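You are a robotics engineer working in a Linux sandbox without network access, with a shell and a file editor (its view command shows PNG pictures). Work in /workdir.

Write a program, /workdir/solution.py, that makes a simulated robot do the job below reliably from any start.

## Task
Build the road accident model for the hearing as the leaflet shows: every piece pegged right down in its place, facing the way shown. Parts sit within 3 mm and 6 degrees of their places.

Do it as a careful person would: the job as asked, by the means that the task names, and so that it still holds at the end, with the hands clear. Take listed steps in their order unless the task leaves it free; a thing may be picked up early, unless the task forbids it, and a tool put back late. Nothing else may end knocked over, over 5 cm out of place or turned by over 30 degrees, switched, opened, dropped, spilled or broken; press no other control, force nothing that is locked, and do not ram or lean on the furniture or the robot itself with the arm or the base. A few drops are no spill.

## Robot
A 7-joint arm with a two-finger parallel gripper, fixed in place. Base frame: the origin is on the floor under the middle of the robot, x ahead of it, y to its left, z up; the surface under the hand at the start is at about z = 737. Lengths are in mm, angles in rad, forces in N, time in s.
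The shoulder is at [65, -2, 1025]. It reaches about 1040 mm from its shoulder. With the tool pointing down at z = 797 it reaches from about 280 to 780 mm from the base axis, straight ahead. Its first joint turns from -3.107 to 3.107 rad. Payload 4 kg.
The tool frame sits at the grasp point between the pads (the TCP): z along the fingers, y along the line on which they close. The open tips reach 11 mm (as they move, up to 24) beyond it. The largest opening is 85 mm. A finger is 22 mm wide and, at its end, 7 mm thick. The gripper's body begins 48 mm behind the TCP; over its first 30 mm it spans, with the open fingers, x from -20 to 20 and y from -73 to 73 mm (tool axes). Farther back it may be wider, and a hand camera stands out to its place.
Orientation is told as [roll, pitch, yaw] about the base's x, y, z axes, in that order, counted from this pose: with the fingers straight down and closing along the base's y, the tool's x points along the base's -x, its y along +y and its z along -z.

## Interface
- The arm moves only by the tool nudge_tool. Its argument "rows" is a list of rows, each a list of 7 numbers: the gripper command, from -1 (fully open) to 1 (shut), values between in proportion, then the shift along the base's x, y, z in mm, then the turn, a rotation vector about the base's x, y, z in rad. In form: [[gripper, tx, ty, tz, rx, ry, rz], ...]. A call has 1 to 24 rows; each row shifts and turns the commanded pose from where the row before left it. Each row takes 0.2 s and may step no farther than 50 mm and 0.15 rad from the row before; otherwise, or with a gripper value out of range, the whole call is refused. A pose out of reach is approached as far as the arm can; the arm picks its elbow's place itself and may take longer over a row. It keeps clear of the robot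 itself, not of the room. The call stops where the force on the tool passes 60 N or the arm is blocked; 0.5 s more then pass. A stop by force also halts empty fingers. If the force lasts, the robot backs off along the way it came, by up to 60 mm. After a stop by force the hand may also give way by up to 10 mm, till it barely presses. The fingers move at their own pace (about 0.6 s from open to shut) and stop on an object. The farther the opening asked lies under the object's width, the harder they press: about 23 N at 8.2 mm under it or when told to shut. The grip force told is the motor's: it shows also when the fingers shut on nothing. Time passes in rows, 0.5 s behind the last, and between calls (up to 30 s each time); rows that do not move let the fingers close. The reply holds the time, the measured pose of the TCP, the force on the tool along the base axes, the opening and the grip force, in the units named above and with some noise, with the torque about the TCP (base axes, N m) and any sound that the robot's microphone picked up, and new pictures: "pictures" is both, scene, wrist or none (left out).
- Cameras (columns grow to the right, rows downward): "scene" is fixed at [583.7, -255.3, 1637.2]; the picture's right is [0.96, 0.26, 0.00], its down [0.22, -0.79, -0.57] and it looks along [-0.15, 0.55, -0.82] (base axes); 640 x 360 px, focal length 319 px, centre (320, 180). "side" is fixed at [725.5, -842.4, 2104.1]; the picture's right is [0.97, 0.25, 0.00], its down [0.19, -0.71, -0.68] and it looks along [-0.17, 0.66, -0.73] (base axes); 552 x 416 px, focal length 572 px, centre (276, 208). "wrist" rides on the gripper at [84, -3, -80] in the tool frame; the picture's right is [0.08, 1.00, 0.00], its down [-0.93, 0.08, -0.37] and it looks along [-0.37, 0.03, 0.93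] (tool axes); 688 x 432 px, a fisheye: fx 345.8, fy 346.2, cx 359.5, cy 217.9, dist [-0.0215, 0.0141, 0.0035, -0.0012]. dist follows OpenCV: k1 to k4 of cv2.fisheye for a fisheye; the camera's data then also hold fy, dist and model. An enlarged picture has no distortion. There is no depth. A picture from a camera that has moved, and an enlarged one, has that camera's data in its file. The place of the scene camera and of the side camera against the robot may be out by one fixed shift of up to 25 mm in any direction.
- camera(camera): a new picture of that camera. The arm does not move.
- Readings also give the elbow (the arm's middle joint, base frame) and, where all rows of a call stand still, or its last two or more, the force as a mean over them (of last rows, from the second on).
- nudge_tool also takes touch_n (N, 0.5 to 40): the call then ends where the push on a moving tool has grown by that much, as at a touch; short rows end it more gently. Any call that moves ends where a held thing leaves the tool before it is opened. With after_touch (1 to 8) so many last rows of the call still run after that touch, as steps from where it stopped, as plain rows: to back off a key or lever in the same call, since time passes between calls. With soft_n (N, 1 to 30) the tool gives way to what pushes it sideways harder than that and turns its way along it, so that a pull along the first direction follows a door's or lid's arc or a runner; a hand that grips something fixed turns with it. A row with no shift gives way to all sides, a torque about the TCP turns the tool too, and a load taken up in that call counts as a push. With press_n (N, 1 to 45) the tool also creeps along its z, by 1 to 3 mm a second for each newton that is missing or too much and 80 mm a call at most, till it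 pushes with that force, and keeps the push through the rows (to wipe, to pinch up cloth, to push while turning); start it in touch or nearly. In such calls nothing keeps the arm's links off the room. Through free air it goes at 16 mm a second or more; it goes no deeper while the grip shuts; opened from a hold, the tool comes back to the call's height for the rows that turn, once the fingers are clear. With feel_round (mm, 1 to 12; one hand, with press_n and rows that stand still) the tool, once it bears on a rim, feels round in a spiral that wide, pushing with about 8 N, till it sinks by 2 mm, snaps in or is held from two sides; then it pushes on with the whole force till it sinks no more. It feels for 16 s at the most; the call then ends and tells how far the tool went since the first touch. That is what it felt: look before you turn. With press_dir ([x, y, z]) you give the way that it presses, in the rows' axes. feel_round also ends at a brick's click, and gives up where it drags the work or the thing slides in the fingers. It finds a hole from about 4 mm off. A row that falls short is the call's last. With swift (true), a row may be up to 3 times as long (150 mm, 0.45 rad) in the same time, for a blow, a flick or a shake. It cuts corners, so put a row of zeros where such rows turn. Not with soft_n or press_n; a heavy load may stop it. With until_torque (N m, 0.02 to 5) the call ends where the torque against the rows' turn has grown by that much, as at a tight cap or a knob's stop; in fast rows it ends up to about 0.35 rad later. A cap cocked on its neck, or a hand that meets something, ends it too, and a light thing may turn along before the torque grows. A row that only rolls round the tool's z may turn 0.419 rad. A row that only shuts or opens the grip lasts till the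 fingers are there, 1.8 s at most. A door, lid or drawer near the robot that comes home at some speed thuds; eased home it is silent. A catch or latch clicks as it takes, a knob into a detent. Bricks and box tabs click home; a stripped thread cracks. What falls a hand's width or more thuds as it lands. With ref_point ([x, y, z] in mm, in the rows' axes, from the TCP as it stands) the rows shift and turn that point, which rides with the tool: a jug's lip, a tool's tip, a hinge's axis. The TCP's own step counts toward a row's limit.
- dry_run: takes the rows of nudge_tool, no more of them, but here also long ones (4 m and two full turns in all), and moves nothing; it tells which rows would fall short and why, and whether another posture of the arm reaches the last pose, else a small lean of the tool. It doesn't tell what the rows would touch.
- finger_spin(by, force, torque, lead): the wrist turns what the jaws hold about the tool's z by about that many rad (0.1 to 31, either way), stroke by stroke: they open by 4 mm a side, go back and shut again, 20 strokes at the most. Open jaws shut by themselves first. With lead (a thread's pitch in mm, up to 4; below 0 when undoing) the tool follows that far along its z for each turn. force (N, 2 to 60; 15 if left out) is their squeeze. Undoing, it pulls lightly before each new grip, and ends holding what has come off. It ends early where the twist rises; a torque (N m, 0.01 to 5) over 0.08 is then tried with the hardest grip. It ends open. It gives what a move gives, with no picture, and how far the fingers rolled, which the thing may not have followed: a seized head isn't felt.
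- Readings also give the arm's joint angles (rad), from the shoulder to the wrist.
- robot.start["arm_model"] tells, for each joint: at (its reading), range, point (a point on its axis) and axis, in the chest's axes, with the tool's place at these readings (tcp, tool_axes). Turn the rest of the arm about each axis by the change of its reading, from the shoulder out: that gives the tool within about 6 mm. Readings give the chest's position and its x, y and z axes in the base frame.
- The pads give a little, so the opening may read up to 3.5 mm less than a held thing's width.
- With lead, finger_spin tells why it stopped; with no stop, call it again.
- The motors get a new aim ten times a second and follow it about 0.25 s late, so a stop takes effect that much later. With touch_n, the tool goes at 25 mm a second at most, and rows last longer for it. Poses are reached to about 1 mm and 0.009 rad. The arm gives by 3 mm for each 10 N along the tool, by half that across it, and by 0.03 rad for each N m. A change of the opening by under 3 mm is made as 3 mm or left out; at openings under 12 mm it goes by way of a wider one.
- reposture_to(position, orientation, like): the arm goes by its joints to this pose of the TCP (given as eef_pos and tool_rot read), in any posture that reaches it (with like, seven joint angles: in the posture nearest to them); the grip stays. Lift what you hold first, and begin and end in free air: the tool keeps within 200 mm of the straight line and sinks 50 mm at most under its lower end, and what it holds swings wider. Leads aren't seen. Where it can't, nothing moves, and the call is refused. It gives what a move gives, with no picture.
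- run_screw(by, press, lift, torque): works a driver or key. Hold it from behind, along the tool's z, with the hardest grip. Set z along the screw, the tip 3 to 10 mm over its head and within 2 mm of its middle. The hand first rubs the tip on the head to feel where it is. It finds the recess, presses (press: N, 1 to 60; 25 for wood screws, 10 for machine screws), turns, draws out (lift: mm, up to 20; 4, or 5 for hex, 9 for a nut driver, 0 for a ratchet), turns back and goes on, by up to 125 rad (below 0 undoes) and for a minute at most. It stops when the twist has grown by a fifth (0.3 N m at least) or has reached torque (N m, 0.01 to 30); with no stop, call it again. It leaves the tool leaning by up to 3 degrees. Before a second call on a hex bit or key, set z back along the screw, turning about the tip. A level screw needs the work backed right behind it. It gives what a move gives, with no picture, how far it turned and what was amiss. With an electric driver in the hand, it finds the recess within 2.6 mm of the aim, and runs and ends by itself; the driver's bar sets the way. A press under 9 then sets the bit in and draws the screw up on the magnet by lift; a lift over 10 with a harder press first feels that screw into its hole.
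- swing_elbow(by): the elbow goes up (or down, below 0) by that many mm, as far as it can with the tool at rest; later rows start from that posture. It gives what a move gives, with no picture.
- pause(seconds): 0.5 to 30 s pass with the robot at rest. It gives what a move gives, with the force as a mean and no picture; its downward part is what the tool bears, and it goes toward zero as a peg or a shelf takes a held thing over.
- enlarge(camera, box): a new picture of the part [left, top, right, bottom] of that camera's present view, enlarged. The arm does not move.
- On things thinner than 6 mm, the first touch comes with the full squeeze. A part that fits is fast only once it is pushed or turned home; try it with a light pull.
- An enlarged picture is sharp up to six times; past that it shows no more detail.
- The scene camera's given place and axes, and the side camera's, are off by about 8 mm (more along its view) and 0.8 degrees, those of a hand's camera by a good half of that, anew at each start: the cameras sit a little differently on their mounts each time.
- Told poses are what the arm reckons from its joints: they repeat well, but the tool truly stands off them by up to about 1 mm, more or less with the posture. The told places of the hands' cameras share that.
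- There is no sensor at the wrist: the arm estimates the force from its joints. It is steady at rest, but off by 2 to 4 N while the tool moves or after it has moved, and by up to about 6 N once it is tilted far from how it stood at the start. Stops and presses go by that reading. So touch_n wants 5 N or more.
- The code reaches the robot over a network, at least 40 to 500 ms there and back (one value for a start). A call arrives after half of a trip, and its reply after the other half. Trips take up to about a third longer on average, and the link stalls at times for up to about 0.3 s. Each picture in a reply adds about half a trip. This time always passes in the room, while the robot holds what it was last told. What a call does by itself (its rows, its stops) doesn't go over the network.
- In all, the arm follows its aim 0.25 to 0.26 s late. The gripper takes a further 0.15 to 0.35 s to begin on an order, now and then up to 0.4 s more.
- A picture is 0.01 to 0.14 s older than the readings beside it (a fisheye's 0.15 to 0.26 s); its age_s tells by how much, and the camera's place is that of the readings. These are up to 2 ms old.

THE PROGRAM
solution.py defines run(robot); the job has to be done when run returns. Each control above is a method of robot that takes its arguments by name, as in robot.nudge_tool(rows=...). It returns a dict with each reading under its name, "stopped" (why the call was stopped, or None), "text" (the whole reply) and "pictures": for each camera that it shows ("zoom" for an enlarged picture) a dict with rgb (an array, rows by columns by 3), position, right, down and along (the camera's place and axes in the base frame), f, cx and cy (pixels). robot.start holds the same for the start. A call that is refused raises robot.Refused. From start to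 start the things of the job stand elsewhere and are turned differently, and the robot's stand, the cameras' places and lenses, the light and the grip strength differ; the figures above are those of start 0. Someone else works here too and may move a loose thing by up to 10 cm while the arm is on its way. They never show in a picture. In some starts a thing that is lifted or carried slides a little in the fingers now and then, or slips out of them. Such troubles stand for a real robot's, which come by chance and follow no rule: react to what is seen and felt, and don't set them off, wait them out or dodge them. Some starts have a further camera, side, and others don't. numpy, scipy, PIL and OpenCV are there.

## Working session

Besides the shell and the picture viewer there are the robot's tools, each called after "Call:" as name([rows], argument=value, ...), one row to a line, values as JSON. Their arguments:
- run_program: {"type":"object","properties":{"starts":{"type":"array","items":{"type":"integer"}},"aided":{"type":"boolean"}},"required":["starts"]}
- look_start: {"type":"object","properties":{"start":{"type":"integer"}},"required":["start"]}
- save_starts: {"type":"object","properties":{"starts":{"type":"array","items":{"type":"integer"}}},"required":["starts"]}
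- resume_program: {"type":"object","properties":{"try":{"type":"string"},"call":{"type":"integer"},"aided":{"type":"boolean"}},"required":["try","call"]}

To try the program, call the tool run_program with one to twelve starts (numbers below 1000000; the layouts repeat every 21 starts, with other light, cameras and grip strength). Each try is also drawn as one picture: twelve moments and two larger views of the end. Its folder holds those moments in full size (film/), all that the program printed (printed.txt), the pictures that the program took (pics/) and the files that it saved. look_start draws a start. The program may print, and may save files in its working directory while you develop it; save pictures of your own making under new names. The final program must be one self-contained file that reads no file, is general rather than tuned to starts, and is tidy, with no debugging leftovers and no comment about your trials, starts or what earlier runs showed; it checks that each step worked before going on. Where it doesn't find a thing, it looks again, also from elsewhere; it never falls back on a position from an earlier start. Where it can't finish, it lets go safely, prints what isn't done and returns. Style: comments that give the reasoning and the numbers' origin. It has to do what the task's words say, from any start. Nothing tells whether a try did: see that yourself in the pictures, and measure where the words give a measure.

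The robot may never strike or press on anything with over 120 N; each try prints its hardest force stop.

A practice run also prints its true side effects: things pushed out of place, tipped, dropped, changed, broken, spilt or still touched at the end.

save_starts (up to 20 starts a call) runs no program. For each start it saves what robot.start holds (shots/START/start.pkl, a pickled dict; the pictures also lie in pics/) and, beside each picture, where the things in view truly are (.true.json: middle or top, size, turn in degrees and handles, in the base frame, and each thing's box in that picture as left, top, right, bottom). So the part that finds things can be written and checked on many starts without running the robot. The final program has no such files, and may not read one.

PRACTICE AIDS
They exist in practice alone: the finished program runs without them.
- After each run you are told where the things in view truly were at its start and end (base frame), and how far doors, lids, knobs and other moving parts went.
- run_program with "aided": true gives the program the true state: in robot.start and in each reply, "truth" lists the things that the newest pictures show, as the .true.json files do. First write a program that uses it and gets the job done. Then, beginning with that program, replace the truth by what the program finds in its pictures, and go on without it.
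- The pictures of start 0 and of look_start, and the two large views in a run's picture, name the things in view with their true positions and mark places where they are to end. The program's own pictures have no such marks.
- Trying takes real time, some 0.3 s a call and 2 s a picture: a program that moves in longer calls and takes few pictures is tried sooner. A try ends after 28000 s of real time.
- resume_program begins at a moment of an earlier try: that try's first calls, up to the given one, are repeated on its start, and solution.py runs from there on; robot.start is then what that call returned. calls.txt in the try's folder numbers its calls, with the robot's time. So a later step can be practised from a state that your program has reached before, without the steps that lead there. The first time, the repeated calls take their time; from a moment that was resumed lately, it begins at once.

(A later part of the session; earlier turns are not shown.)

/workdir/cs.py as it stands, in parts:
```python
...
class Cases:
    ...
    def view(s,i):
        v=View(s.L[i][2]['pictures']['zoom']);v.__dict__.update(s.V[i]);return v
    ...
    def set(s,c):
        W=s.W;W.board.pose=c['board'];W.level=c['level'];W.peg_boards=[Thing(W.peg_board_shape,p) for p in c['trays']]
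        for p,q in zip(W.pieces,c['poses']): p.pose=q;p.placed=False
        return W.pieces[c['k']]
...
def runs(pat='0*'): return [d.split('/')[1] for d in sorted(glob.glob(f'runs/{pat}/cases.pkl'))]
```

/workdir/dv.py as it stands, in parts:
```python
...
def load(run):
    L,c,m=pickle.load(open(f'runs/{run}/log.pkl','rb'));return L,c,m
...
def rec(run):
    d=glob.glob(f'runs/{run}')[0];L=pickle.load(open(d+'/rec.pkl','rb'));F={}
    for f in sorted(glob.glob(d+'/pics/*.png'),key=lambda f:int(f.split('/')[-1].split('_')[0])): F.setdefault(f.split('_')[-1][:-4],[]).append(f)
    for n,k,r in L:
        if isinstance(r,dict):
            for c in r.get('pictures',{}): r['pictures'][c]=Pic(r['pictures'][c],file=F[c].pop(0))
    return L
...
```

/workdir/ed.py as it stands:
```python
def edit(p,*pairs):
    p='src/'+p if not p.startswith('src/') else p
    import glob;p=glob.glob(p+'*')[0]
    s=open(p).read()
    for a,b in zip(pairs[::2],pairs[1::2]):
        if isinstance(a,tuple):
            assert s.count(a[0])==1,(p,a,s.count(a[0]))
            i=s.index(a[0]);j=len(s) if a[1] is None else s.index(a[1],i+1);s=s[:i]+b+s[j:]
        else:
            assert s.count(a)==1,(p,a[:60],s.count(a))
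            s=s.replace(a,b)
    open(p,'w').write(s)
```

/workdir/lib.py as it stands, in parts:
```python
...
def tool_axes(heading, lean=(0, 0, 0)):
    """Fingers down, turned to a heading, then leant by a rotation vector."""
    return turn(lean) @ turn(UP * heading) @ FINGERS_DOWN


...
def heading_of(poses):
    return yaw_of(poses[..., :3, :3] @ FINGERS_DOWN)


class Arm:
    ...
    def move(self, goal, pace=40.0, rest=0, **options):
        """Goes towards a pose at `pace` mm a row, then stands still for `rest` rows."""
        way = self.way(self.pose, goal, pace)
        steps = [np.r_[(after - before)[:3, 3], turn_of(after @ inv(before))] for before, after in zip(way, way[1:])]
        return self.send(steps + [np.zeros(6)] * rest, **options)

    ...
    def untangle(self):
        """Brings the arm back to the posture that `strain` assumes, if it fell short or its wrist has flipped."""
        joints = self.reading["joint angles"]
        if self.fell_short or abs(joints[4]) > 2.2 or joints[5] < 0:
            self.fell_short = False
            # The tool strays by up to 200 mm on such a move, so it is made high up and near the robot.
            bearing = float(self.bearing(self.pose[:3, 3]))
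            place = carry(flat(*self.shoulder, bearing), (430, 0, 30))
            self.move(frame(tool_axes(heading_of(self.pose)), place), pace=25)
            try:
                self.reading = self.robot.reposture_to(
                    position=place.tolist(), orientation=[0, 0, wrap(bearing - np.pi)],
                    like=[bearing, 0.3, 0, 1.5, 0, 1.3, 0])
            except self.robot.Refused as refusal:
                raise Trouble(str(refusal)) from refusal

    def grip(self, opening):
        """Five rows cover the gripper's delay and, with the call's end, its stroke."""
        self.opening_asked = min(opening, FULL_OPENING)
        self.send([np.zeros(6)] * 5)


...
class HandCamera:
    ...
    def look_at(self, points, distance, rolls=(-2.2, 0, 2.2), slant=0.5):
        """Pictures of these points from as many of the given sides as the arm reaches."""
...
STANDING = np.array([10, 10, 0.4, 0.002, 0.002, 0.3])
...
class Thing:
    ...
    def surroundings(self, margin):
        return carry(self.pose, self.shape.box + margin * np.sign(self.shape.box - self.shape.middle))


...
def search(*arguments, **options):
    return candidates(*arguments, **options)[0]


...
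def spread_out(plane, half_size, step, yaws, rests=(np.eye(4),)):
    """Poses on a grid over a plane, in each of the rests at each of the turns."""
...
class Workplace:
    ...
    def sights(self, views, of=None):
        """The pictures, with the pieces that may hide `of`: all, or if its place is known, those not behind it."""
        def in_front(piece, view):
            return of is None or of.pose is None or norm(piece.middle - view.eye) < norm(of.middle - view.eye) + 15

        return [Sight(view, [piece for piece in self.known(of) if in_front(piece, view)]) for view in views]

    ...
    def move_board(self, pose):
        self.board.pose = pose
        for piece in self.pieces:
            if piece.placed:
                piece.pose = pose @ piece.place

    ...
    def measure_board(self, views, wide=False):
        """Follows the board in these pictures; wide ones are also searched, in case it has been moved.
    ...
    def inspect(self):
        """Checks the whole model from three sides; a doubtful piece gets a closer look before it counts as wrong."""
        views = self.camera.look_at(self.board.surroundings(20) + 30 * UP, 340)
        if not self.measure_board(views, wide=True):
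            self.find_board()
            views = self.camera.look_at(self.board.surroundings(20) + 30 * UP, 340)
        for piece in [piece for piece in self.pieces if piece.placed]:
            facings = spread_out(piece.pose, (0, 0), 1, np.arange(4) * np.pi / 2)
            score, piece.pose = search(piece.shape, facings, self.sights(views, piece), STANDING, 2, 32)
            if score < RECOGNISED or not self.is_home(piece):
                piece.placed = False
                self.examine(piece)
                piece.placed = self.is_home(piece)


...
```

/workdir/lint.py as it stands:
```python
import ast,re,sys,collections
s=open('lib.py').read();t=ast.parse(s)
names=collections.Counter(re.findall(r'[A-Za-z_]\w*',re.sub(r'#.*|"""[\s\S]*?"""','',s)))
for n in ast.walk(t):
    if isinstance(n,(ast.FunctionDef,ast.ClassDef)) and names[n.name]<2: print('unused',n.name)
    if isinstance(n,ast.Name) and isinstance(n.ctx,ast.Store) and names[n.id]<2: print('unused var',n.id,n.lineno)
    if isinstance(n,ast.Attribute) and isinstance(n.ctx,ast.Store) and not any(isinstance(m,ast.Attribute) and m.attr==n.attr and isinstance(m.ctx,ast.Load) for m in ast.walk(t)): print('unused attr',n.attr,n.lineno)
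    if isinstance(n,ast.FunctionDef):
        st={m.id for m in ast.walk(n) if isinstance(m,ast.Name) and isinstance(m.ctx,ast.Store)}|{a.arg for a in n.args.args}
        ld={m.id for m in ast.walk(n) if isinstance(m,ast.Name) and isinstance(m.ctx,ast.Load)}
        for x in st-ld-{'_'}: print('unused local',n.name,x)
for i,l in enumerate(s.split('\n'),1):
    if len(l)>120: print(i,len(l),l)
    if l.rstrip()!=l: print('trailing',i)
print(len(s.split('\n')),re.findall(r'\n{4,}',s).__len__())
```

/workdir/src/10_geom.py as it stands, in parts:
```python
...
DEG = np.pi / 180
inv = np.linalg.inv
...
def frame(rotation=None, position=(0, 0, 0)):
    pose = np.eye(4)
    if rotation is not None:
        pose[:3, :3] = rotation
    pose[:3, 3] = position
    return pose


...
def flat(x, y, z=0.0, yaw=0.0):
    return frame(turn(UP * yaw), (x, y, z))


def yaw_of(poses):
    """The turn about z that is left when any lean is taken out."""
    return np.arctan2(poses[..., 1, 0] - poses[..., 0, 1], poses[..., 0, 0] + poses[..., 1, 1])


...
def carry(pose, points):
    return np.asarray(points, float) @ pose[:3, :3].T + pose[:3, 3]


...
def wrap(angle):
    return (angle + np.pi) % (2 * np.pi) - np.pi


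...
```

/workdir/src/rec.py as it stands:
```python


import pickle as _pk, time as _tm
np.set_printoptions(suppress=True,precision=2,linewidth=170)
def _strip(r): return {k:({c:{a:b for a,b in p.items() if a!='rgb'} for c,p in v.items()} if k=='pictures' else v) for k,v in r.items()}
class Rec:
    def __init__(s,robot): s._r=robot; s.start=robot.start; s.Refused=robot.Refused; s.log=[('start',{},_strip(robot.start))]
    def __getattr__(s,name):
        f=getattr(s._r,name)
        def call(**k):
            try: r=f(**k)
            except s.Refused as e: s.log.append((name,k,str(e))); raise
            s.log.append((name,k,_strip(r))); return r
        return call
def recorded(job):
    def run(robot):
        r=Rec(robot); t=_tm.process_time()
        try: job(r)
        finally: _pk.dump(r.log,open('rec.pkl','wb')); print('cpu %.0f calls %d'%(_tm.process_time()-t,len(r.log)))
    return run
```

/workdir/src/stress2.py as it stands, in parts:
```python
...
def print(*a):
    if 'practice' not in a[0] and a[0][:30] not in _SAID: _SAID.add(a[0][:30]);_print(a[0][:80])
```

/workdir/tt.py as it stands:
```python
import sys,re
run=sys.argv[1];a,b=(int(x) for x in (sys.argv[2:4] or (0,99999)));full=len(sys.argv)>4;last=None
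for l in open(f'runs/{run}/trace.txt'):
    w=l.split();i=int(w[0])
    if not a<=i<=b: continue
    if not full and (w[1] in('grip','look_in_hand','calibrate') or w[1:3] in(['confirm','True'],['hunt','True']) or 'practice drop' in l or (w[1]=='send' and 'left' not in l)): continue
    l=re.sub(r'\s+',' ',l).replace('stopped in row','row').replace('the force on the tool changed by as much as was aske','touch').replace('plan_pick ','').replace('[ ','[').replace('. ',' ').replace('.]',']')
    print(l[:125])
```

```bash
cd /workdir && cat > t27.py <<'E'
from cs import *
for run in runs(sys.argv[1]):
    S=Cases(run);c=[c for c in S.C if c['what']=='confirm'][-1];p=S.set(c);W=S.W
    ix=[i for i in S.V if i>c['i']][:3];views=[S.view(i) for i in ix]
    for p in W.pieces: p.placed=True
    W.move_board(W.board.pose);W.measure_board(views,wide=True);out=[]
    for p in W.pieces:
        facings = spread_out(p.pose, (0, 0), 1, np.arange(4) * np.pi / 2)
        sc,pose=search(p.shape, facings, W.sights(views, p), STANDING, 2, 32)
        m=inv(W.board.pose@p.place)@pose
        out.append(f"{p.name[:3]} {sc:.2f}/{yaw_of(m)/DEG:.1f}" if p.name!='tree' else f"{sc:.2f}")
    print(run,' '.join(out))
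E
python t27.py '022*'
```

```text
022_start320 blu 0.72/0.1 red 0.65/-0.2 yel 0.68/0.1 van 0.80/0.4 hed 0.85/-179.7 sho 0.75/0.2 hou 0.81/-0.1 tra 0.68/1.0 tra 0.65/-0.2 str 0.74/-0.2 bus 0.72/0.6 0.84 0.78
022_start323 blu 0.73/0.1 red 0.68/-0.0 yel 0.70/-0.2 van 0.78/0.0 hed 0.87/179.9 sho 0.73/0.1 hou 0.82/-0.1 tra 0.75/-0.0 tra 0.75/-0.5 str 0.72/-0.3 bus 0.67/0.2 0.85 0.64
022_start324 blu 0.69/0.4 red 0.68/-0.3 yel 0.65/0.0 van 0.73/0.0 hed 0.84/-179.7 sho 0.71/0.3 hou 0.75/-179.7 tra 0.70/0.2 tra 0.65/-0.3 str 0.71/-0.4 bus 0.69/0.0 0.82 0.70
022_start327 blu 0.70/-0.2 red 0.66/-0.1 yel 0.68/0.5 van 0.76/-0.2 hed 0.82/179.4 sho 0.67/0.1 hou 0.75/0.1 tra 0.70/-1.6 tra 0.68/1.2 str 0.76/-1.1 bus 0.67/0.0 0.78 0.71
022_start329 blu 0.70/-0.2 red 0.65/0.0 yel 0.66/-0.1 van 0.78/0.3 hed 0.82/-0.1 sho 0.69/0.3 hou 0.77/-0.1 tra 0.73/0.5 tra 0.67/2.0 str 0.64/-0.4 bus 0.72/-0.1 0.82 0.58
022_start330 blu 0.68/0.5 red 0.62/0.0 yel 0.63/-0.5 van 0.69/0.3 hed 0.79/-179.1 sho 0.66/-0.8 hou 0.66/0.1 tra 0.68/-3.0 tra 0.65/0.8 str 0.66/0.2 bus 0.65/0.4 0.75 0.67
022_start334 blu 0.72/-0.2 red 0.68/0.0 yel 0.66/-0.1 van 0.79/-0.2 hed 0.80/0.0 sho 0.73/0.3 hou 0.83/0.6 tra 0.74/0.6 tra 0.72/0.8 str 0.69/0.7 bus 0.70/0.4 0.88 0.71
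022_start335 blu 0.73/-0.2 red 0.68/-0.0 yel 0.69/-0.1 van 0.81/-0.2 hed 0.84/0.5 sho 0.76/0.4 hou 0.82/-0.0 tra 0.78/-0.2 tra 0.74/0.5 str 0.69/-0.2 bus 0.70/0.2 0.80 0.81
```

```bash
cd /workdir && cat t23.py; python t23.py | tail -20
```

```text
import pickle,glob,sys,numpy as np
# things that jumped while the hand was far from them
N=np.linalg.norm
for d in sorted(glob.glob('runs/'+(sys.argv[1] if sys.argv[1:] else '0*')+'/rec.pkl')):
    L=pickle.load(open(d,'rb'));hist=[];out=[];E=[]
    for i,(n,k,r) in enumerate(L):
        E.append(np.array(r['eef_pos']) if isinstance(r,dict) and 'eef_pos' in r else E[-1])
        if not isinstance(r,dict): continue
        T=r.get('truth',[])
        for t in T:
            nm=t['name'];c=np.array(t['centre']);H=[h for h in hist[-400:] if h[1]==nm]
            if not H or any(N(h[2]-c)<=4 and abs((t['yaw']-h[3]+180)%360-180)<=5 for h in H): continue
            j,_,c0,y0=min(H[::-1],key=lambda h:round(N(h[2]-c)/8))
            if any(u['name']==nm and N(u['centre']-c0)<4 for u in T if u is not t) or N(c-c0)>150: continue
            if min(min(N((e-c)[:2]),N((e-c0)[:2])) for e in E[j:])>90 or 'board' in nm or 'leaf' in nm: out.append(f"{j}-{i} {nm[-9:]} {(c-c0).astype(int)} {(t['yaw']-y0+180)%360-180:.0f}")
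        hist+=[(i,t['name'],np.array(t['centre']),t['yaw']) for t in T]
    if out: print(d[5:-8],len(L),out[:4])
012_start101 1079 ['896-897 odel tree [ 3 -2  2] -14']
015_start106 694 ['596-597 odel tree [-2  1  1] -19']
016_start203 333 ['170-171 fic light [-2 -3  3] 0', '170-171 odel tree [-2 -3  7] 0', '170-171 peg board [ 0 -2  6] 0']
016_start207 502 ['182-183 model car [10 -6  0] 27', '340-341 ion board [-1  0  5] 0', '340-341 model car [-2  0  6] 0', '340-341 fic light [-1  0  4] 0']
016_start208 354 ['172-173 fic light [-2 -5  4] 0', '172-173 odel tree [-3 -4  7] 1', '172-173 peg board [-2 -3  7] 1']
019_start207 107 ['8-9 ion board [-1  0  6] 0', '8-9 model car [-2  0  8] 0', '8-9 del hedge [-2  1  4] 0', '8-9 fic light [-2  1  5] 0']
```

```bash
cd /workdir && python - <<'E'
from ed import edit
edit('70_','''            facings = spread_out(piece.pose, (0, 0), 1, np.arange(4) * np.pi / 2)
            score, piece.pose = search(piece.shape, facings, self.sights(views, piece), STANDING, 2, 32)
''','''            # A post turns freely on its one peg, and its facing shows well only from close by.
            is_post = len(piece.kind.pegs) == 1 and not piece.kind.round
            closer = self.camera.look_at(piece.surroundings(20), 200) if is_post else []
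            facings = spread_out(piece.pose, (0, 0), 1, np.arange(4) * np.pi / 2)
            score, piece.pose = search(piece.shape, facings, self.sights(closer or views, piece), STANDING, 2, 32)
''')
E
cat src/stress.py; ./build.sh src/rec.py src/trace.py src/stress.py; python lint.py
```

```text
# dev only: opens the fingers on the way, to practise the recovery
_co=Builder.carry_over;_DROPPED=set()
def _carry(self,piece,pose):
    dice=_ST.setdefault('dice',np.random.default_rng(int(abs(self.workplace.board.pose[0,3])*1000)))
    if id(piece) in _DROPPED or dice.random()>.5:
        _DROPPED.add(id(piece));return _co(self,piece,pose)
    _DROPPED.add(id(piece));arm=self.arm
    goal=shifted(pose,HOVER*UP)@inv(self.held)
    level=Planner(self.workplace,piece).travel_level(arm.pose,goal,self.held,self.width)
    arm.rise(level);way=arm.way(arm.pose,arm.raised(goal,level),10)
    at=way[int(np.clip(dice.uniform(-.15,1.15),0,1)*(len(way)-1))];arm.go(at,pace=30)
    if len(piece.kind.pegs)==2 and dice.random()<.6:
        o=[shifted(at,12*UP)@frame(turn([s*.9,0,0])) for s in dice.permutation([-1,1])]
        for P in [P for P in o if arm.strain(P)<1 and Planner(self.workplace,piece).hand_costs(P[None],np.array([self.width]))[0]<9][:1]: arm.go(P)
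    _t('DROP',piece.name);arm.grip(self.width+40)
    arm.move(backed_off(arm.pose));arm.move(arm.raised(arm.pose,CLEAR_LEVEL))
    raise Trouble('practice drop')
Builder.carry_over=_carry
_print=print;_SAID=set()
def print(*a):
    if 'practice' not in a[0] and a[0][:30] not in _SAID: _SAID.add(a[0][:30]);_print(a[0][:80])
1920 0
```

Call:
run_program(starts=[115,116,117,118,119,120], aided=true)

```text
start 115: the program ran to its end; ended at 1421 s after 598 calls; force stops 0; side effects: none; picture: runs/023_start115/film.png
truly, at the start (base frame, mm): junction board middle [519.0, 290.0, 744.0], turned -53.0 degrees; blue model car middle [797.0, 143.0, 763.0], turned -40.0 degrees; model van middle [745.0, 82.0, 770.0], turned -40.0 degrees; model hedge middle [694.0, 21.0, 766.0], turned -40.0 degrees; model shop middle [644.0, -37.0, 774.0], turned 140.0 degrees; model traffic light middle [828.0, 38.0, 786.0], turned -89.0 degrees; model street lamp middle [783.0, -16.0, 801.0], turned 140.0 degrees; model tree middle [725.0, -84.0, 789.0], turned 124.0 degrees; yellow model car middle [329.0, 542.0, 763.0], turned -69.0 degrees; red model car middle [403.0, 571.0, 763.0], turned -69.0 degrees; model bus shelter middle [254.0, 513.0, 772.0], turned -69.0 degrees; model house middle [179.0, 484.0, 781.0], turned -69.0 degrees; model traffic light middle [314.0, 635.0, 786.0], turned -67.0 degrees; model tree middle [239.0, 606.0, 789.0], turned -17.0 degrees; peg board middle [742.0, 32.0, 744.0], turned 140.0 degrees
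truly, at the end (base frame, mm): junction board middle [520.0, 290.0, 744.0], turned -53.0 degrees; blue model car middle [563.0, 293.0, 763.0], turned -125.0 degrees; model van middle [454.0, 403.0, 770.0], turned 127.0 degrees; model hedge middle [554.0, 411.0, 766.0], turned -143.0 degrees; model shop middle [689.0, 234.0, 774.0], turned -53.0 degrees; model traffic light middle [533.0, 365.0, 786.0], turned -53.0 degrees; model street lamp middle [421.0, 284.0, 801.0], turned 127.0 degrees; model tree middle [529.0, 87.0, 789.0], turned 139.0 degrees; yellow model car middle [610.0, 189.0, 763.0], turned 128.0 degrees; red model car middle [475.0, 276.0, 763.0], turned -43.0 degrees; model bus shelter middle [347.0, 330.0, 772.0], turned 126.0 degrees; model house middle [514.0, 468.0, 781.0], turned -53.0 degrees; model traffic light middle [613.0, 257.0, 786.0], turned -53.0 degrees; model tree middle [493.0, 135.0, 789.0], turned -173.0 degrees; peg board middle [281.0, 555.0, 744.0], turned 111.0 degrees; leaflet middle [686.0, 623.0, 868.0], turned -54.0 degrees
The model is built.
cpu 436 calls 599

start 116: the program ran to its end; ended at 2793 s after 1079 calls; force stops 0; side effects: none; picture: runs/023_start116/film.png
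truly, at the start (base frame, mm): junction board middle [536.0, 336.0, 756.0], turned -45.0 degrees; blue model car middle [638.0, -70.0, 774.0], turned 151.0 degrees; model van middle [268.0, 501.0, 781.0], turned 143.0 degrees; model hedge middle [316.0, 565.0, 778.0], turned 143.0 degrees; model shop middle [361.0, 626.0, 786.0], turned -36.0 degrees; model traffic light middle [182.0, 540.0, 797.0], turned 50.0 degrees; model street lamp middle [225.0, 597.0, 812.0], turned -37.0 degrees; model tree middle [278.0, 668.0, 801.0], turned -149.0 degrees; yellow model car middle [220.0, 437.0, 774.0], turned 144.0 degrees; red model car middle [676.0, 0.0, 774.0], turned 152.0 degrees; model bus shelter middle [714.0, 71.0, 783.0], turned 151.0 degrees; model house middle [752.0, 141.0, 793.0], turned 152.0 degrees; model traffic light middle [748.0, -61.0, 797.0], turned 169.0 degrees; model tree middle [786.0, 9.0, 801.0], turned -166.0 degrees; peg board middle [722.0, 21.0, 756.0], turned -28.0 degrees
truly, at the end (base frame, mm): junction board middle [536.0, 336.0, 756.0], turned -45.0 degrees; blue model car middle [578.0, 345.0, 774.0], turned -117.0 degrees; model van middle [455.0, 440.0, 781.0], turned 135.0 degrees; model hedge middle [553.0, 461.0, 778.0], turned -135.0 degrees; model shop middle [711.0, 305.0, 786.0], turned -45.0 degrees; model traffic light middle [538.0, 412.0, 797.0], turned -45.0 degrees; model street lamp middle [439.0, 316.0, 812.0], turned 135.0 degrees; model tree middle [573.0, 137.0, 801.0], turned 148.0 degrees; yellow model car middle [640.0, 250.0, 774.0], turned 135.0 degrees; red model car middle [494.0, 316.0, 774.0], turned -35.0 degrees; model bus shelter middle [360.0, 351.0, 783.0], turned 135.0 degrees; model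 house middle [506.0, 511.0, 793.0], turned -45.0 degrees; model traffic light middle [633.0, 317.0, 797.0], turned -45.0 degrees; model tree middle [531.0, 180.0, 801.0], turned -69.0 degrees; peg board middle [268.0, 551.0, 756.0], turned -37.0 degrees; leaflet middle [738.0, 572.0, 880.0], turned -55.0 degrees
blue car: it is not between the pads
bus shelter: the arm fell short of its goal
bus shelter: it is not where it was seen
The model is built.
cpu 885 calls 1080

start 117: the program ran to its end; ended at 2099 s after 795 calls; force stops 0; side effects: none; picture: runs/023_start117/film.png
truly, at the start (base frame, mm): junction board middle [469.0, 324.0, 759.0], turned -60.0 degrees; blue model car middle [643.0, 17.0, 777.0], turned -52.0 degrees; model van middle [295.0, 563.0, 784.0], turned -46.0 degrees; model hedge middle [353.0, 618.0, 781.0], turned 134.0 degrees; model shop middle [408.0, 671.0, 789.0], turned -46.0 degrees; model traffic light middle [217.0, 616.0, 800.0], turned 66.0 degrees; model street lamp middle [269.0, 665.0, 815.0], turned -46.0 degrees; model tree middle [333.0, 726.0, 804.0], turned 46.0 degrees; yellow model car middle [237.0, 508.0, 777.0], turned -46.0 degrees; red model car middle [705.0, 67.0, 777.0], turned 129.0 degrees; model bus shelter middle [767.0, 118.0, 786.0], turned 129.0 degrees; model house middle [829.0, 168.0, 796.0], turned 129.0 degrees; model traffic light middle [747.0, -17.0, 800.0], turned 113.0 degrees; model tree middle [810.0, 34.0, 804.0], turned -33.0 degrees
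truly, at the end (base frame, mm): junction board middle [469.0, 324.0, 759.0], turned -60.0 degrees; blue model car middle [512.0, 321.0, 777.0], turned -132.0 degrees; model van middle [417.0, 444.0, 784.0], turned 120.0 degrees; model hedge middle [517.0, 440.0, 781.0], turned -151.0 degrees; model shop middle [630.0, 248.0, 789.0], turned -60.0 degrees; model traffic light middle [490.0, 396.0, 800.0], turned -60.0 degrees; model street lamp middle [370.0, 329.0, 815.0], turned 122.0 degrees; model tree middle [455.0, 121.0, 804.0], turned 33.0 degrees; yellow model car middle [547.0, 213.0, 777.0], turned 120.0 degrees; red model car middle [423.0, 314.0, 777.0], turned -50.0 degrees; model bus shelter middle [302.0, 383.0, 786.0], turned 120.0 degrees; model house middle [484.0, 500.0, 796.0], turned -60.0 degrees; model traffic light middle [558.0, 280.0, 800.0], turned -56.0 degrees; model tree middle [425.0, 173.0, 804.0], turned -132.0 degrees; peg board middle [303.0, 612.0, 759.0], turned -46.0 degrees; leaflet middle [726.0, 602.0, 883.0], turned -46.0 degrees
The model is built.
cpu 543 calls 796

start 118: the program ran to its end; ended at 1877 s after 747 calls; force stops 0; side effects: none; picture: runs/023_start118/film.png
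truly, at the start (base frame, mm): junction board middle [559.0, 372.0, 742.0], turned -39.0 degrees; blue model car middle [259.0, 556.0, 760.0], turned -38.0 degrees; model van middle [694.0, 13.0, 767.0], turned 125.0 degrees; model hedge middle [760.0, 60.0, 764.0], turned 125.0 degrees; model shop middle [822.0, 104.0, 772.0], turned -55.0 degrees; model traffic light middle [625.0, 76.0, 783.0], turned 85.0 degrees; model street lamp middle [683.0, 118.0, 798.0], turned -55.0 degrees; model tree middle [755.0, 169.0, 787.0], turned -84.0 degrees; yellow model car middle [629.0, -33.0, 760.0], turned -55.0 degrees; red model car middle [209.0, 494.0, 760.0], turned 141.0 degrees; model bus shelter middle [309.0, 619.0, 769.0], turned 141.0 degrees; model house middle [358.0, 681.0, 779.0], turned 141.0 degrees; model traffic light middle [318.0, 483.0, 783.0], turned 106.0 degrees; model tree middle [368.0, 546.0, 787.0], turned 22.0 degrees; peg board middle [710.0, 61.0, 742.0], turned -55.0 degrees; peg board middle [307.0, 569.0, 742.0], turned -39.0 degrees
truly, at the end (base frame, mm): junction board middle [559.0, 372.0, 742.0], turned -39.0 degrees; blue model car middle [600.0, 386.0, 760.0], turned -111.0 degrees; model van middle [468.0, 466.0, 767.0], turned 141.0 degrees; model hedge middle [562.0, 497.0, 764.0], turned 51.0 degrees; model shop middle [1022.0, 258.0, 755.0], turned -134.0 degrees; model traffic light middle [657.0, 363.0, 783.0], turned -38.0 degrees; model street lamp middle [464.0, 341.0, 798.0], turned 141.0 degrees; model tree middle [572.0, 216.0, 787.0], turned -172.0 degrees; yellow model car middle [672.0, 297.0, 760.0], turned 142.0 degrees; red model car middle [519.0, 347.0, 760.0], turned -29.0 degrees; model bus shelter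 middle [382.0, 368.0, 769.0], turned 141.0 degrees; model house middle [509.0, 543.0, 779.0], turned -39.0 degrees; model traffic light middle [553.0, 448.0, 783.0], turned -38.0 degrees; model tree middle [618.0, 178.0, 787.0], turned 169.0 degrees; peg board middle [307.0, 569.0, 742.0], turned -39.0 degrees; leaflet middle [718.0, 615.0, 865.0], turned -47.0 degrees
van: stopped in row 5: the held thing left the tool; the commanded pose is now t
hedge: stopped in row 18: the held thing left the tool; the commanded pose is no
shop: the fingers cannot get at it
Not in place: shop.
cpu 646 calls 748

start 119: the program ran to its end; ended at 3070 s after 1070 calls; force stops 0; side effects: cm tree0 on the floor; picture: runs/023_start119/film.png
truly, at the start (base frame, mm): junction board middle [439.0, 355.0, 747.0], turned -55.0 degrees; blue model car middle [714.0, 158.0, 765.0], turned 138.0 degrees; model van middle [144.0, 568.0, 772.0], turned 110.0 degrees; model hedge middle [220.0, 595.0, 769.0], turned 110.0 degrees; model shop middle [292.0, 621.0, 777.0], turned -70.0 degrees; model traffic light middle [95.0, 648.0, 788.0], turned 6.0 degrees; model street lamp middle [161.0, 672.0, 803.0], turned -70.0 degrees; model tree middle [245.0, 702.0, 792.0], turned 84.0 degrees; yellow model car middle [69.0, 541.0, 765.0], turned -71.0 degrees; red model car middle [660.0, 99.0, 765.0], turned 138.0 degrees; model bus shelter middle [768.0, 218.0, 774.0], turned 138.0 degrees; model house middle [822.0, 277.0, 784.0], turned 138.0 degrees; model traffic light middle [769.0, 82.0, 788.0], turned 50.0 degrees; model tree middle [823.0, 141.0, 792.0], turned -17.0 degrees; peg board middle [763.0, 168.0, 747.0], turned -42.0 degrees
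truly, at the end (base frame, mm): junction board middle [439.0, 355.0, 747.0], turned -55.0 degrees; blue model car middle [483.0, 356.0, 765.0], turned -127.0 degrees; model van middle [378.0, 470.0, 772.0], turned 125.0 degrees; model hedge middle [478.0, 474.0, 769.0], turned -145.0 degrees; model shop middle [606.0, 293.0, 777.0], turned -55.0 degrees; model traffic light middle [454.0, 428.0, 788.0], turned -56.0 degrees; model street lamp middle [392.0, 395.0, 763.0], turned -142.0 degrees; model tree middle [594.0, 332.0, 18.0], turned 95.0 degrees; yellow model car middle [526.0, 251.0, 765.0], turned 125.0 degrees; red model car middle [395.0, 342.0, 765.0], turned -46.0 degrees; model bus shelter middle [268.0, 400.0, 774.0], turned 124.0 degrees; model house middle [440.0, 532.0, 784.0], turned -55.0 degrees; model traffic light middle [531.0, 318.0, 788.0], turned -56.0 degrees; model tree middle [441.0, 152.0, 792.0], turned 34.0 degrees; peg board middle [763.0, 168.0, 747.0], turned -42.0 degrees; leaflet middle [751.0, 575.0, 870.0], turned -45.0 degrees
house: the arm fell short of its goal
street lamp: the fingers cannot get at it
tree: it was not found
Not in place: street lamp, tree.
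cpu 1157 calls 1071

start 120: the program ran to its end; ended at 1221 s after 551 calls; force stops 0; side effects: none; picture: runs/023_start120/film.png
truly, at the start (base frame, mm): junction board middle [473.0, 382.0, 750.0], turned -35.0 degrees; blue model car middle [156.0, 440.0, 768.0], turned 142.0 degrees; model van middle [205.0, 503.0, 775.0], turned 142.0 degrees; model hedge middle [255.0, 565.0, 772.0], turned 142.0 degrees; model shop middle [303.0, 625.0, 780.0], turned -38.0 degrees; model traffic light middle [121.0, 544.0, 791.0], turned 148.0 degrees; model street lamp middle [165.0, 600.0, 806.0], turned -35.0 degrees; model tree middle [220.0, 670.0, 795.0], turned -151.0 degrees; yellow model car middle [694.0, 197.0, 768.0], turned 136.0 degrees; red model car middle [637.0, 140.0, 768.0], turned 135.0 degrees; model bus shelter middle [750.0, 254.0, 777.0], turned 135.0 degrees; model house middle [806.0, 311.0, 787.0], turned 135.0 degrees; model traffic light middle [745.0, 118.0, 791.0], turned -37.0 degrees; model tree middle [801.0, 175.0, 795.0], turned 100.0 degrees
truly, at the end (base frame, mm): junction board middle [474.0, 382.0, 750.0], turned -35.0 degrees; blue model car middle [514.0, 398.0, 768.0], turned -107.0 degrees; model van middle [377.0, 470.0, 775.0], turned 144.0 degrees; model hedge middle [470.0, 507.0, 772.0], turned -125.0 degrees; model shop middle [652.0, 381.0, 780.0], turned -35.0 degrees; model traffic light middle [573.0, 379.0, 791.0], turned -35.0 degrees; model street lamp middle [382.0, 345.0, 806.0], turned 143.0 degrees; model tree middle [545.0, 192.0, 795.0], turned -140.0 degrees; yellow model car middle [591.0, 314.0, 768.0], turned 145.0 degrees; red model car middle [436.0, 355.0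, 768.0], turned -25.0 degrees; model bus shelter middle [298.0, 367.0, 777.0], turned 145.0 degrees; model house middle [414.0, 549.0, 787.0], turned -35.0 degrees; model traffic light middle [464.0, 457.0, 791.0], turned -35.0 degrees; model tree middle [497.0, 227.0, 795.0], turned 160.0 degrees; peg board middle [207.0, 553.0, 750.0], turned -38.0 degrees; leaflet middle [641.0, 618.0, 873.0], turned -34.0 degrees
The model is built.
cpu 347 calls 552
```

```bash
cd /workdir; python chk.py 023; grep -c DROP runs/023*/trace.txt; python tc.py 023 | cut -c1-260
```

```text
023_start115 OK [1.1 1.  0.  0. ] n599
023_start116 OK [1.3 0.  0.  0. ] n1080
023_start117 BAD traffic light d0.4 a4 z0 tilt0 [1.2 4.  0.  0. ] n796
023_start118 BAD shop d303.0 a-95 z-17 tilt80 [303.  95.  17.  80.] n748
023_start119 BAD street lamp d67.7 a93 z8 tilt91; tree d59.4 a0 z0 tilt0 [67.7 93.   8.  91. ] n1071
023_start120 OK [1.3 2.  0.  0. ] n552
runs/023_start115/trace.txt:7
runs/023_start116/trace.txt:9
runs/023_start117/trace.txt:9
runs/023_start118/trace.txt:5
runs/023_start119/trace.txt:6
runs/023_start120/trace.txt:5
023_start115
 40 blue car: =(2,0,10) w34:12>0P
 92 red car: =(0,0,10)
 122 yellow car: =(4,0,9) w34:25>0P
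 267 traffic light: =(0,-10,0) None =(0,-10,0) w5:10>10L(0,-10,0) =(0,-10,0) w14:44>48P w14:0>0P w14:0>0P
 402 street lamp: =(0,0,10)
 432 bus shelter: =(0,-10,0) w64:1>2L(0,-10,0) =(0,-10,0) w66:53>36P
 531 tree: =(0,0,10) w40:0>0P
023_start116
 42 blue car: =(0,5,8) w26:39>55k19L(-2,6,8) !70empty =(0,5,8) w26:39>55k19L(2,6,8) !121empty =(0,5,8) w26:39>57k19L(-2,6,8) !170empty =(0,5,8) w26:44>57k14L(-2,6,8) =(0,5,8) w34:28>0k4P
 267 red car: =(0,-10,-1) w26:19>54L(2,-6,8) =(0,-5,8) w31:33>0P
 346 yellow car: =(0,-10,-1) w26:14>54L(2,-6,8) =(0,-5,8) w34:28>0k4P
 516 traffic light: =(0,9,-4) w14:47>66P w14:0>0P w14:0>0P =(0,0,10) w14:0>0P
 646 street lamp: =(10,0,0) w29:19>72P
 702 bus shelter: =(0,9,-4) w64:22>2L(0,10,0) =(0,10,0) w66:65>24P !759the arm fell short of =(0,-10,0) w64:1>2L(0,-10,0) =(0,-10,0) w66:59>30P !832it is not where it =(0,-10,0) w66:59>30P
 903 tree: h h h h =(-6,8,-1) w40:35>60P w40:6>6P =(9,5,-1) w40:24>72P
023_start117
 4 : !4the arm fell short of
 45 blue car: =(3,-5,8) w34:39>0P
 99 red car: =(0,0,-10) w34:6>6L(0,0,-10) =(0,0,-10) w34:60>45L(-10,0,3) =(0,0,10) w34:1>0P
 229 van: =(0,10,-1) w40:42>48L(10,0,-1) =(10,0,0) w35:27>66P =(0,0,10) w35:0>0P
 339 hedge: =(0,0,-10) w60:43>13L(0,-8,-6) =(0,10,0) w60:48>42P
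 466 traffic light: =(-10,0,0) w15:10>5k7L(-10,0,0) =(-10,0,0) w12:55>36P w14:0>0P =(0,0,10)
 574 street lamp: =(10,-3,-1) w29:17>1L(10,0,0) =(10,0,0) w5:43>48P
 673 tree: =(-8,-6,-1) w40:22>72k7P w40:18>18P =(-3,9,-1) w40:42>66k10P
023_start118
 111 van: !111slip =(0,0,10) w38:0>0P
 162 hedge: !162slip =(0,-10,0) w60:2>0L(0,-10,0) =(0,-10,0) w60:67>24P
 236 shop: h h h h =(0,10,2) None !303the fingers cannot get at
 315 house: =(10,0,0) w46:39>38k4L(10,0,0) =(10,0,0) w49:70>18P
 395 traffic light: =(0,10,0) w14:42>48P w14:0>0P w12:6>6P
 496 street lamp: =(-6,7,3) w5:36>36P MISS
 609 tree: =(0,0,10) =(0,0,10)
 658 shop: !658the fingers cannot get at
 692 street lamp: =(0,0,10) =(0,0,10)
 716 shop: !716the fingers cannot get at =(0,0,10)
023_start119
 39 blue car: =(0,10,-1) None =(0,10,-1) w26:19>54L(2,6,8) =(0,5,8) w34:28>0k4P
 152 yellow car: =(-2,0,10) w34:9>0P
 253 shop: =(0,-10,0) w76:6>65L(0,-5,9) =(0,-4,9) w76:21>6P
 343 house: MISS !348the arm fell short of !348the arm fell short of =(0,10,1) w74:8>54L(0,4,9) =(0,4,9) w74:18>6P
 474 traffic light: =(0,10,0) w14:20>72k4P w14:0>0P
 555 street lamp: =(-10,0,0) None =(-10,0,0) None =(-10,0,0) None =(-10,0,0) None =(-10,0,0) None =(-10,0,0) None =(-10,0,0) None =(-10,0,0) None =(-10,0,0) None !677the fingers cannot get at
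 713 tree: h h h h h h h h h h h w40:18>18P
 851 street lamp: !851the fingers cannot get at h h h h h h h h h h h None !960the fingers cannot get at h h h h h h h h h h h
023_start120
 4 : !4the arm fell short of
 114 van: =(0,0,10) w38:1>0P
 168 hedge: =(-2,-1,10) w16:11>0P
 247 house: =(0,-4,9) w74:15>6P
 350 street lamp: =(-10,0,0) w5:31>60P
 405 bus shelter: =(10,0,0) w28:20>19L(10,0,0) =(10,0,0) w28:46>42P
 550 tree: =(0,0,10)
```

```bash
cd /workdir && python - <<'E'
from dv import *
for run in ('023_start117','023_start120'):
    L=pickle.load(open(f'runs/{run}/rec.pkl','rb'))
    for i in range(0,9):
        n,k,r=L[i]
        print(i,n,len(k.get('rows',[])),np.sum(k.get('rows',[[0]]),0).round(2),r.get('eef_pos'),r.get('tool_rot'),r.get('joint angles'),r.get('stopped'))
    print(L[2][2]['text'][-400:])
E
python tt.py 023_start117 460 580 f | grep -v "grip\|send" | cut -c1-120; tail -3 runs/023_start117/trace.txt
```

```text
0 start 0 [0] [449.6, -48.8, 1086.1] [0.002, 0.0, -0.002] [2.068, -0.712, 1.391, 1.539, 0.705, 1.71, 2.527] None
1 camera 0 [0] None None None None
2 nudge_tool 15 [-15.     9.   407.   -24.    -0.18   0.13   1.63] [456.0, 245.6, 1068.5] [-0.054, 0.105, 1.185] [3.06, -0.841, 1.559, 1.288, 0.909, 1.876, 3.06] None
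3 nudge_tool 6 [ -6.     2.   113.    -6.    -0.06   0.06   0.44] [455.7, 246.3, 1068.7] [-0.054, 0.106, 1.196] [3.061, -0.843, 1.557, 1.286, 0.911, 1.878, 3.067] None
4 nudge_tool 6 [ -6.     2.   112.    -6.    -0.06   0.06   0.43] [455.2, 247.0, 1067.7] [-0.052, 0.101, 1.202] [3.056, -0.843, 1.552, 1.295, 0.913, 1.871, 3.068] None
5 camera 0 [0] None None None None
6 nudge_tool 2 [ -2.   -31.   -19.   -13.     0.11   0.01   0.  ] [423.0, 229.0, 1055.3] [-0.003, 0.0, 1.208] [2.864, -0.84, 1.414, 1.51, 0.843, 1.73, 2.997] None
7 reposture_to 0 [0] [424.7, 227.8, 1055.3] [0.002, 0.004, -2.583] [0.548, 0.291, -0.012, 1.482, 0.005, 1.365, -0.002] None
8 nudge_tool 18 [-18.    34.   131.     7.    -0.16  -0.18  -2.05] [457.8, 359.2, 1060.6] [-0.004, 0.169, 1.639] [0.976, 0.66, 0.394, 0.913, -0.096, 1.7, -2.157] None
0.0
joint angles: [3.06, -0.841, 1.559, 1.288, 0.909, 1.876, 3.06]
elbow: [369.1, -14.0, 1310.1]
out of reach, approached as far as the arm can: row 10 (row 10: joint 1, 7 at its end (1 is at the shoulder); short by 19.0 mm and 0.07 rad)
joints allow a turn about the tool's z of: [6.109, 0.0]
chest position: [-0.1, 0.1, 1024.8]
chest axes: [[1.0, 0.0001, 0.0], [-0.0001, 1.0, 0.0], [0.0, 0.0, 1.0]]
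0 start 0 [0] [438.6, 6.6, 1088.3] [0.003, -0.001, -0.002] [2.145, -0.634, 1.422, 1.574, 0.627, 1.653, 2.445] None
1 camera 0 [0] None None None None
2 nudge_tool 12 [-12.    13.   377.   -35.     0.01   0.18  -0.19] [448.4, 280.8, 1062.9] [0.009, 0.131, -0.143] [3.06, -0.873, 1.602, 1.21, 0.764, 1.798, 1.78] None
3 nudge_tool 5 [ -5.     4.   103.   -10.    -0.     0.05  -0.05] [447.8, 282.5, 1062.0] [0.009, 0.131, -0.143] [3.063, -0.862, 1.623, 1.211, 0.75, 1.785, 1.789] None
4 nudge_tool 5 [ -5.     4.   102.    -9.    -0.     0.05  -0.05] [449.1, 283.0, 1062.2] [0.017, 0.131, -0.15] [3.06, -0.827, 1.684, 1.213, 0.702, 1.745, 1.82] None
5 camera 0 [0] None None None None
6 nudge_tool 3 [ -3.   -41.   -30.    -7.    -0.04  -0.13   0.  ] [406.8, 253.1, 1055.0] [0.002, -0.002, -0.145] [2.909, -0.702, 1.592, 1.51, 0.703, 1.6, 1.714] None
7 reposture_to 0 [0] [407.9, 252.8, 1054.9] [0.002, -0.001, -2.513] [0.621, 0.295, -0.007, 1.477, 0.003, 1.372, 0.0] None
8 nudge_tool 20 [-20.    44.   131.    -2.     0.24   0.14   2.31] [450.4, 384.4, 1052.7] [0.002, 0.178, -0.193] [0.494, 0.737, -0.527, 0.85, 0.187, 1.705, 2.051] None
r_force: 0.1
joint angles: [3.06, -0.873, 1.602, 1.21, 0.764, 1.798, 1.78]
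elbow: [378.0, -14.1, 1300.0]
out of reach, approached as far as the arm can: row 8 (row 8: joint 1 at its end (1 is at the shoulder); short by 27.0 mm and 0.017 rad)
joints allow a turn about the tool's z of: [4.887, -1.222]
chest position: [-0.1, 0.0, 1024.8]
chest axes: [[1.0, 0.0, 0.0], [0.0, 1.0, 0.0], [0.0, 0.0, 1.0]]
460 confirm True 0.85 [216 617 768] yaw 65 up 
466 DROP traffic light 
469 !! peg_in practice drop 
485 examine traffic light 0.75 [479 405 776] yaw -158 up [-1 -0.02 -0.02] t371 
485 hunt True at [482 403 913] 
485 == traffic light w15.8/28 lean 10>5 skew 7 to [-275 -49] [-1 0 -0.01] 
488 confirm True 0.86 [-13.2 -5.8 8.2][74.3 67.9 -74.3] 
491 confirm True 0.89 [-13.2 -5.5 8.1][74.2 67.9 -74.2] 
498 look_in_hand 0.83/0.85 slid [0 0 0] -0.0 at [-223.5 -104.2 70.6][91.1 53 -89.5] 
509 examine traffic light 0.79 [289 539 776] yaw -180 up [-1 -0.01 -0.01] t377 
509 == traffic light w12.6/25 lean 55>36 skew 0 to [-52 55] 
511 confirm True 0.86 [289 539 776] yaw -180 
514 confirm True 0.86 [289 538 776] yaw -180 
523 look_in_hand 0.59/0.86 slid [-4.5 -0.1 3.5] -0.0 at [5.3 -0.1 28.7][-0.1 0.1 -0.1] 
525 look_in_hand 0.61/0.82 slid [0 -0 0] 0.0 at [-0.5 1.4 14.9][-0 0.1 -0.2] 
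528 look_in_hand 0.51/0.73 slid [-0 0 -0] 0.0 at [-1.2 -0 0.9][0.3 -0.2 -0.3] 
531 confirm True 0.76 [1.2 -0.2 -0.2][-0.1 -0.1 1.1] 
531 == traffic light w14.0/26 lean 0>0 skew 0 to [83 55] 
535 confirm True 0.89 [748 -16 768] yaw 112 u 
538 confirm True 0.90 [748 -16 768] yaw 112 u 
544 DROP traffic light 
547 !! peg_in practice drop 
563 examine traffic light 0.84 [558 281 768] yaw -57 up [-0 -0 1] t414 
563 hunt True at [558 280 908] 
563 == street lamp w12.0/24 lean 6>6 skew 0 to [-54 -92] 
565 confirm True 0.94 [274 671 768] yaw -47 u 
568 confirm True 0.94 [274 671 769] yaw -47 u 
574 DROP street lamp 
577 !! peg_in practice drop 
766 look_in_hand 0.57/0.22 slid [ 0.  0. -0.] -0.0 at [-0.2  0.3 -0.5][  0.   -0.2 -89.8]
769 confirm True 0.70 [-2.5 -0.  -0.4][ -0.   -0.  -94.4]
794 inspect blu:0.6 red:0.4 yel:1.2 van:0.5 hed:0.3 sho:0.7 hou:0.9 tra:0.9 tra:1.0 str:0.9 bus:0.3 tre:1.1 tre:1.5
```

```bash
cd /workdir && python - <<'E'
import pickle,glob,re
seen={}
for d in sorted(glob.glob('runs/0*/rec.pkl')):
    s=int(re.search(r'start(\d+)',d)[1])
    if s in seen: continue
    r=pickle.load(open(d,'rb'))[0][2];seen[s]=r
for d in glob.glob('shots/*/start.pkl'):
    seen[int(d.split('/')[1])]=pickle.load(open(d,'rb'))
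for s in sorted(seen,key=lambda s:(s%21,s)):
    r=seen[s]
    if r['time_s']==0 and (abs(r['joint angles'][2])>0.2): print(s%21,s,r['eef_pos'],r['joint angles'])
print(len(seen))
E
```

```text
0 105 [455.4, 58.4, 1057.9] [-0.614, 0.414, -1.115, 1.543, 0.377, 1.421, 2.618]
1 1 [459.3, 24.6, 1085.3] [-0.791, 0.661, -1.592, 1.464, 0.665, 1.667, 2.41]
1 106 [488.8, 90.7, 1089.1] [-0.464, 0.52, -1.154, 1.332, 0.471, 1.58, 2.512]
3 108 [422.0, 182.7, 1055.3] [0.009, 0.293, -0.611, 1.539, 0.171, 1.363, 2.505]
4 109 [456.6, 294.2, 1034.5] [0.508, 0.466, -0.208, 1.299, 0.094, 1.384, 2.429]
7 7 [525.6, -47.2, 1026.8] [0.284, 0.429, 0.595, 1.435, -0.241, 1.353, -2.822]
7 112 [376.4, 202.2, 1082.4] [0.154, 0.187, -0.503, 1.559, 0.091, 1.417, 2.478]
8 323 [398.5, 139.9, 998.2] [-0.251, 0.283, -0.806, 1.787, 0.22, 1.166, 2.519]
9 9 [404.7, 151.1, 980.9] [-0.206, 0.332, -0.805, 1.794, 0.264, 1.126, 2.457]
9 324 [488.6, 219.1, 989.8] [0.11, 0.522, -0.581, 1.438, 0.291, 1.267, 2.426]
10 10 [429.0, 165.0, 1017.6] [-0.08, 0.332, -0.674, 1.634, 0.215, 1.253, 2.508]
10 115 [451.9, 85.6, 1028.7] [-0.543, 0.447, -1.114, 1.609, 0.41, 1.344, 2.515]
11 11 [457.3, 294.3, 1029.6] [0.501, 0.471, -0.218, 1.309, 0.099, 1.37, 2.426]
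11 116 [533.9, -101.0, 996.3] [0.236, 0.515, 0.726, 1.445, -0.346, 1.311, -2.627]
11 200 [506.4, 125.8, 1000.0] [-0.267, 0.557, -0.885, 1.471, 0.433, 1.319, 2.489]
12 12 [460.5, 89.8, 1025.1] [-0.52, 0.48, -1.119, 1.59, 0.44, 1.349, 2.489]
12 117 [449.6, -48.8, 1086.1] [2.068, -0.712, 1.391, 1.539, 0.705, 1.71, 2.527]
12 201 [460.6, 287.4, 1025.2] [0.48, 0.471, -0.229, 1.323, 0.106, 1.358, 2.436]
12 327 [464.4, 277.0, 1082.6] [0.456, 0.445, -0.243, 1.18, 0.103, 1.527, 2.463]
13 13 [453.6, 72.8, 1044.7] [-0.581, 0.433, -1.124, 1.573, 0.396, 1.389, 2.564]
13 118 [467.1, 278.2, 983.4] [0.382, 0.513, -0.346, 1.414, 0.176, 1.244, 2.396]
14 119 [539.7, 64.9, 1015.9] [-0.4, 0.611, -0.949, 1.363, 0.492, 1.412, 2.606]
14 203 [428.0, 167.9, 1052.3] [-0.026, 0.291, -0.604, 1.55, 0.169, 1.354, 2.548]
14 329 [437.5, 140.8, 1059.3] [-0.386, 0.414, -1.091, 1.527, 0.37, 1.424, 2.419]
15 120 [438.6, 6.6, 1088.3] [2.145, -0.634, 1.422, 1.574, 0.627, 1.653, 2.445]
15 330 [452.6, 55.6, 1089.8] [-0.723, 0.565, -1.473, 1.463, 0.562, 1.609, 2.433]
16 16 [538.3, 74.5, 1019.8] [-0.38, 0.611, -0.955, 1.354, 0.494, 1.422, 2.585]
17 206 [403.1, 238.2, 1003.6] [0.276, 0.337, -0.447, 1.628, 0.154, 1.211, 2.386]
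18 207 [541.2, 50.3, 1005.4] [-0.429, 0.616, -0.939, 1.388, 0.496, 1.381, 2.63]
19 19 [434.6, 151.3, 1073.9] [-0.356, 0.405, -1.093, 1.487, 0.36, 1.466, 2.402]
19 334 [462.0, 133.7, 1007.6] [-0.278, 0.443, -0.876, 1.592, 0.351, 1.272, 2.487]
63
```

```bash
cd /workdir && python - <<'E'
from ed import edit
edit('20_',('''        """Brings the arm back to the posture''','''    def grip('''),'''        """Brings the arm to the posture that `strain` assumes: upper arm towards the hand, wrist not flipped."""
        joints, bearing = self.reading["joint angles"], float(self.bearing(self.pose[:3, 3]))
        if self.fell_short or abs(joints[0] - bearing) > 1.6 or abs(joints[4]) > 2.2 or joints[5] < 0:
            self.fell_short = False
            # The tool strays by up to 200 mm on such a move, so it is made high up and near the robot.
            place = carry(flat(*self.shoulder, bearing), (430, 0, 30))
            self.move(frame(tool_axes(heading_of(self.pose)), place), pace=25)
            with contextlib.suppress(self.robot.Refused):  # the next move shows whether the old posture will do
                self.reading = self.robot.reposture_to(
                    position=place.tolist(), orientation=[0, 0, wrap(bearing - np.pi)],
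                    like=[bearing, 0.3, 0, 1.5, 0, 1.3, 0])

''')
E
python - <<'E'
import pickle,glob,numpy as np
A=[]
for d in sorted(glob.glob('/workdir/runs/02[0-3]*/rec.pkl')):
    L=pickle.load(open(d,'rb'))
    a=[abs(r['joint angles'][0]-np.arctan2(r['eef_pos'][1],r['eef_pos'][0]-60)) for n,k,r in L[10:] if isinstance(r,dict) and 'eef_pos' in r]
    A.append(round(max(a),2))
print(np.array(A))
E
python tt.py 023_start119 545 725 | cut -c1-110; cat sh.py
```

```text
[0.87 1.03 1.02 0.81 1.19 1.04 0.52 0.43 0.5  0.66 0.51 0.55 0.47 0.59
 0.6  1.07 0.98 1.18 1.01 0.9 ]
555 DROP street lamp 
574 examine street lamp 0.81 [327 374 764] yaw 31 up [-1 -0 -0.03] t432 
574 == street lamp None 
574 plan_shove [22 0 0] lean 0 
587 examine street lamp 0.84 [327 375 763] yaw 29 up [-1 -0.04 -0.02] t439 
587 == street lamp None 
587 plan_shove [22 0 0] lean 0 
600 examine street lamp 0.85 [328 373 763] yaw 33 up [-1 0 -0.02] t446 
600 == street lamp None 
600 plan_shove [22 0 0] lean 0 
613 examine street lamp 0.84 [329 372 763] yaw 33 up [-1 0 -0.02] t452 
613 == street lamp None 
613 plan_shove [22 0 0] lean 0 
626 examine street lamp 0.85 [330 370 763] yaw 33 up [-1 -0.02 -0.02] t458 
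626 == street lamp None 
626 plan_shove [22 0 0] lean 0 
639 examine street lamp 0.84 [331 369 763] yaw 32 up [-1 -0.04 -0.02] t464 
639 == street lamp None 
639 plan_shove [22 0 0] lean 0 
652 examine street lamp 0.85 [333 366 763] yaw 34 up [-1 -0.03 -0.02] t470 
652 == street lamp None 
652 plan_shove [21 8 0] lean 0 
664 examine street lamp 0.83 [338 366 763] yaw 37 up [-1 -0.01 -0.02] t477 
664 == street lamp None 
664 plan_shove [19 11 0] lean 0 
677 examine street lamp 0.76 [349 373 763] yaw 36 up [-1 -0.02 -0.02] t483 
677 == street lamp None 
677 !! plan_shove the fingers cannot get at it 
677 == bus shelter w66/78 lean 6>6 skew 0 to [-135 -114] 
699 == tree w40.0/52 lean 6>6 skew 0 to [108 -114] 
713 DROP tree 
from dv import *
ims=[];lab=[]
for a in sys.argv[2:]:
    run,ns=a.split(':');L=rec(run)
    for n in ns.split(','):
        n=int(n)
        while not L[n][2].get('pictures'): n-=1
        ims.append(list(L[n][2]['pictures'].values())[0]['rgb']);lab.append(f'{run[-3:]}:{n}')
k=int(sys.argv[1]);sheet(ims,k,1320//max(k,3),labels=lab)
```

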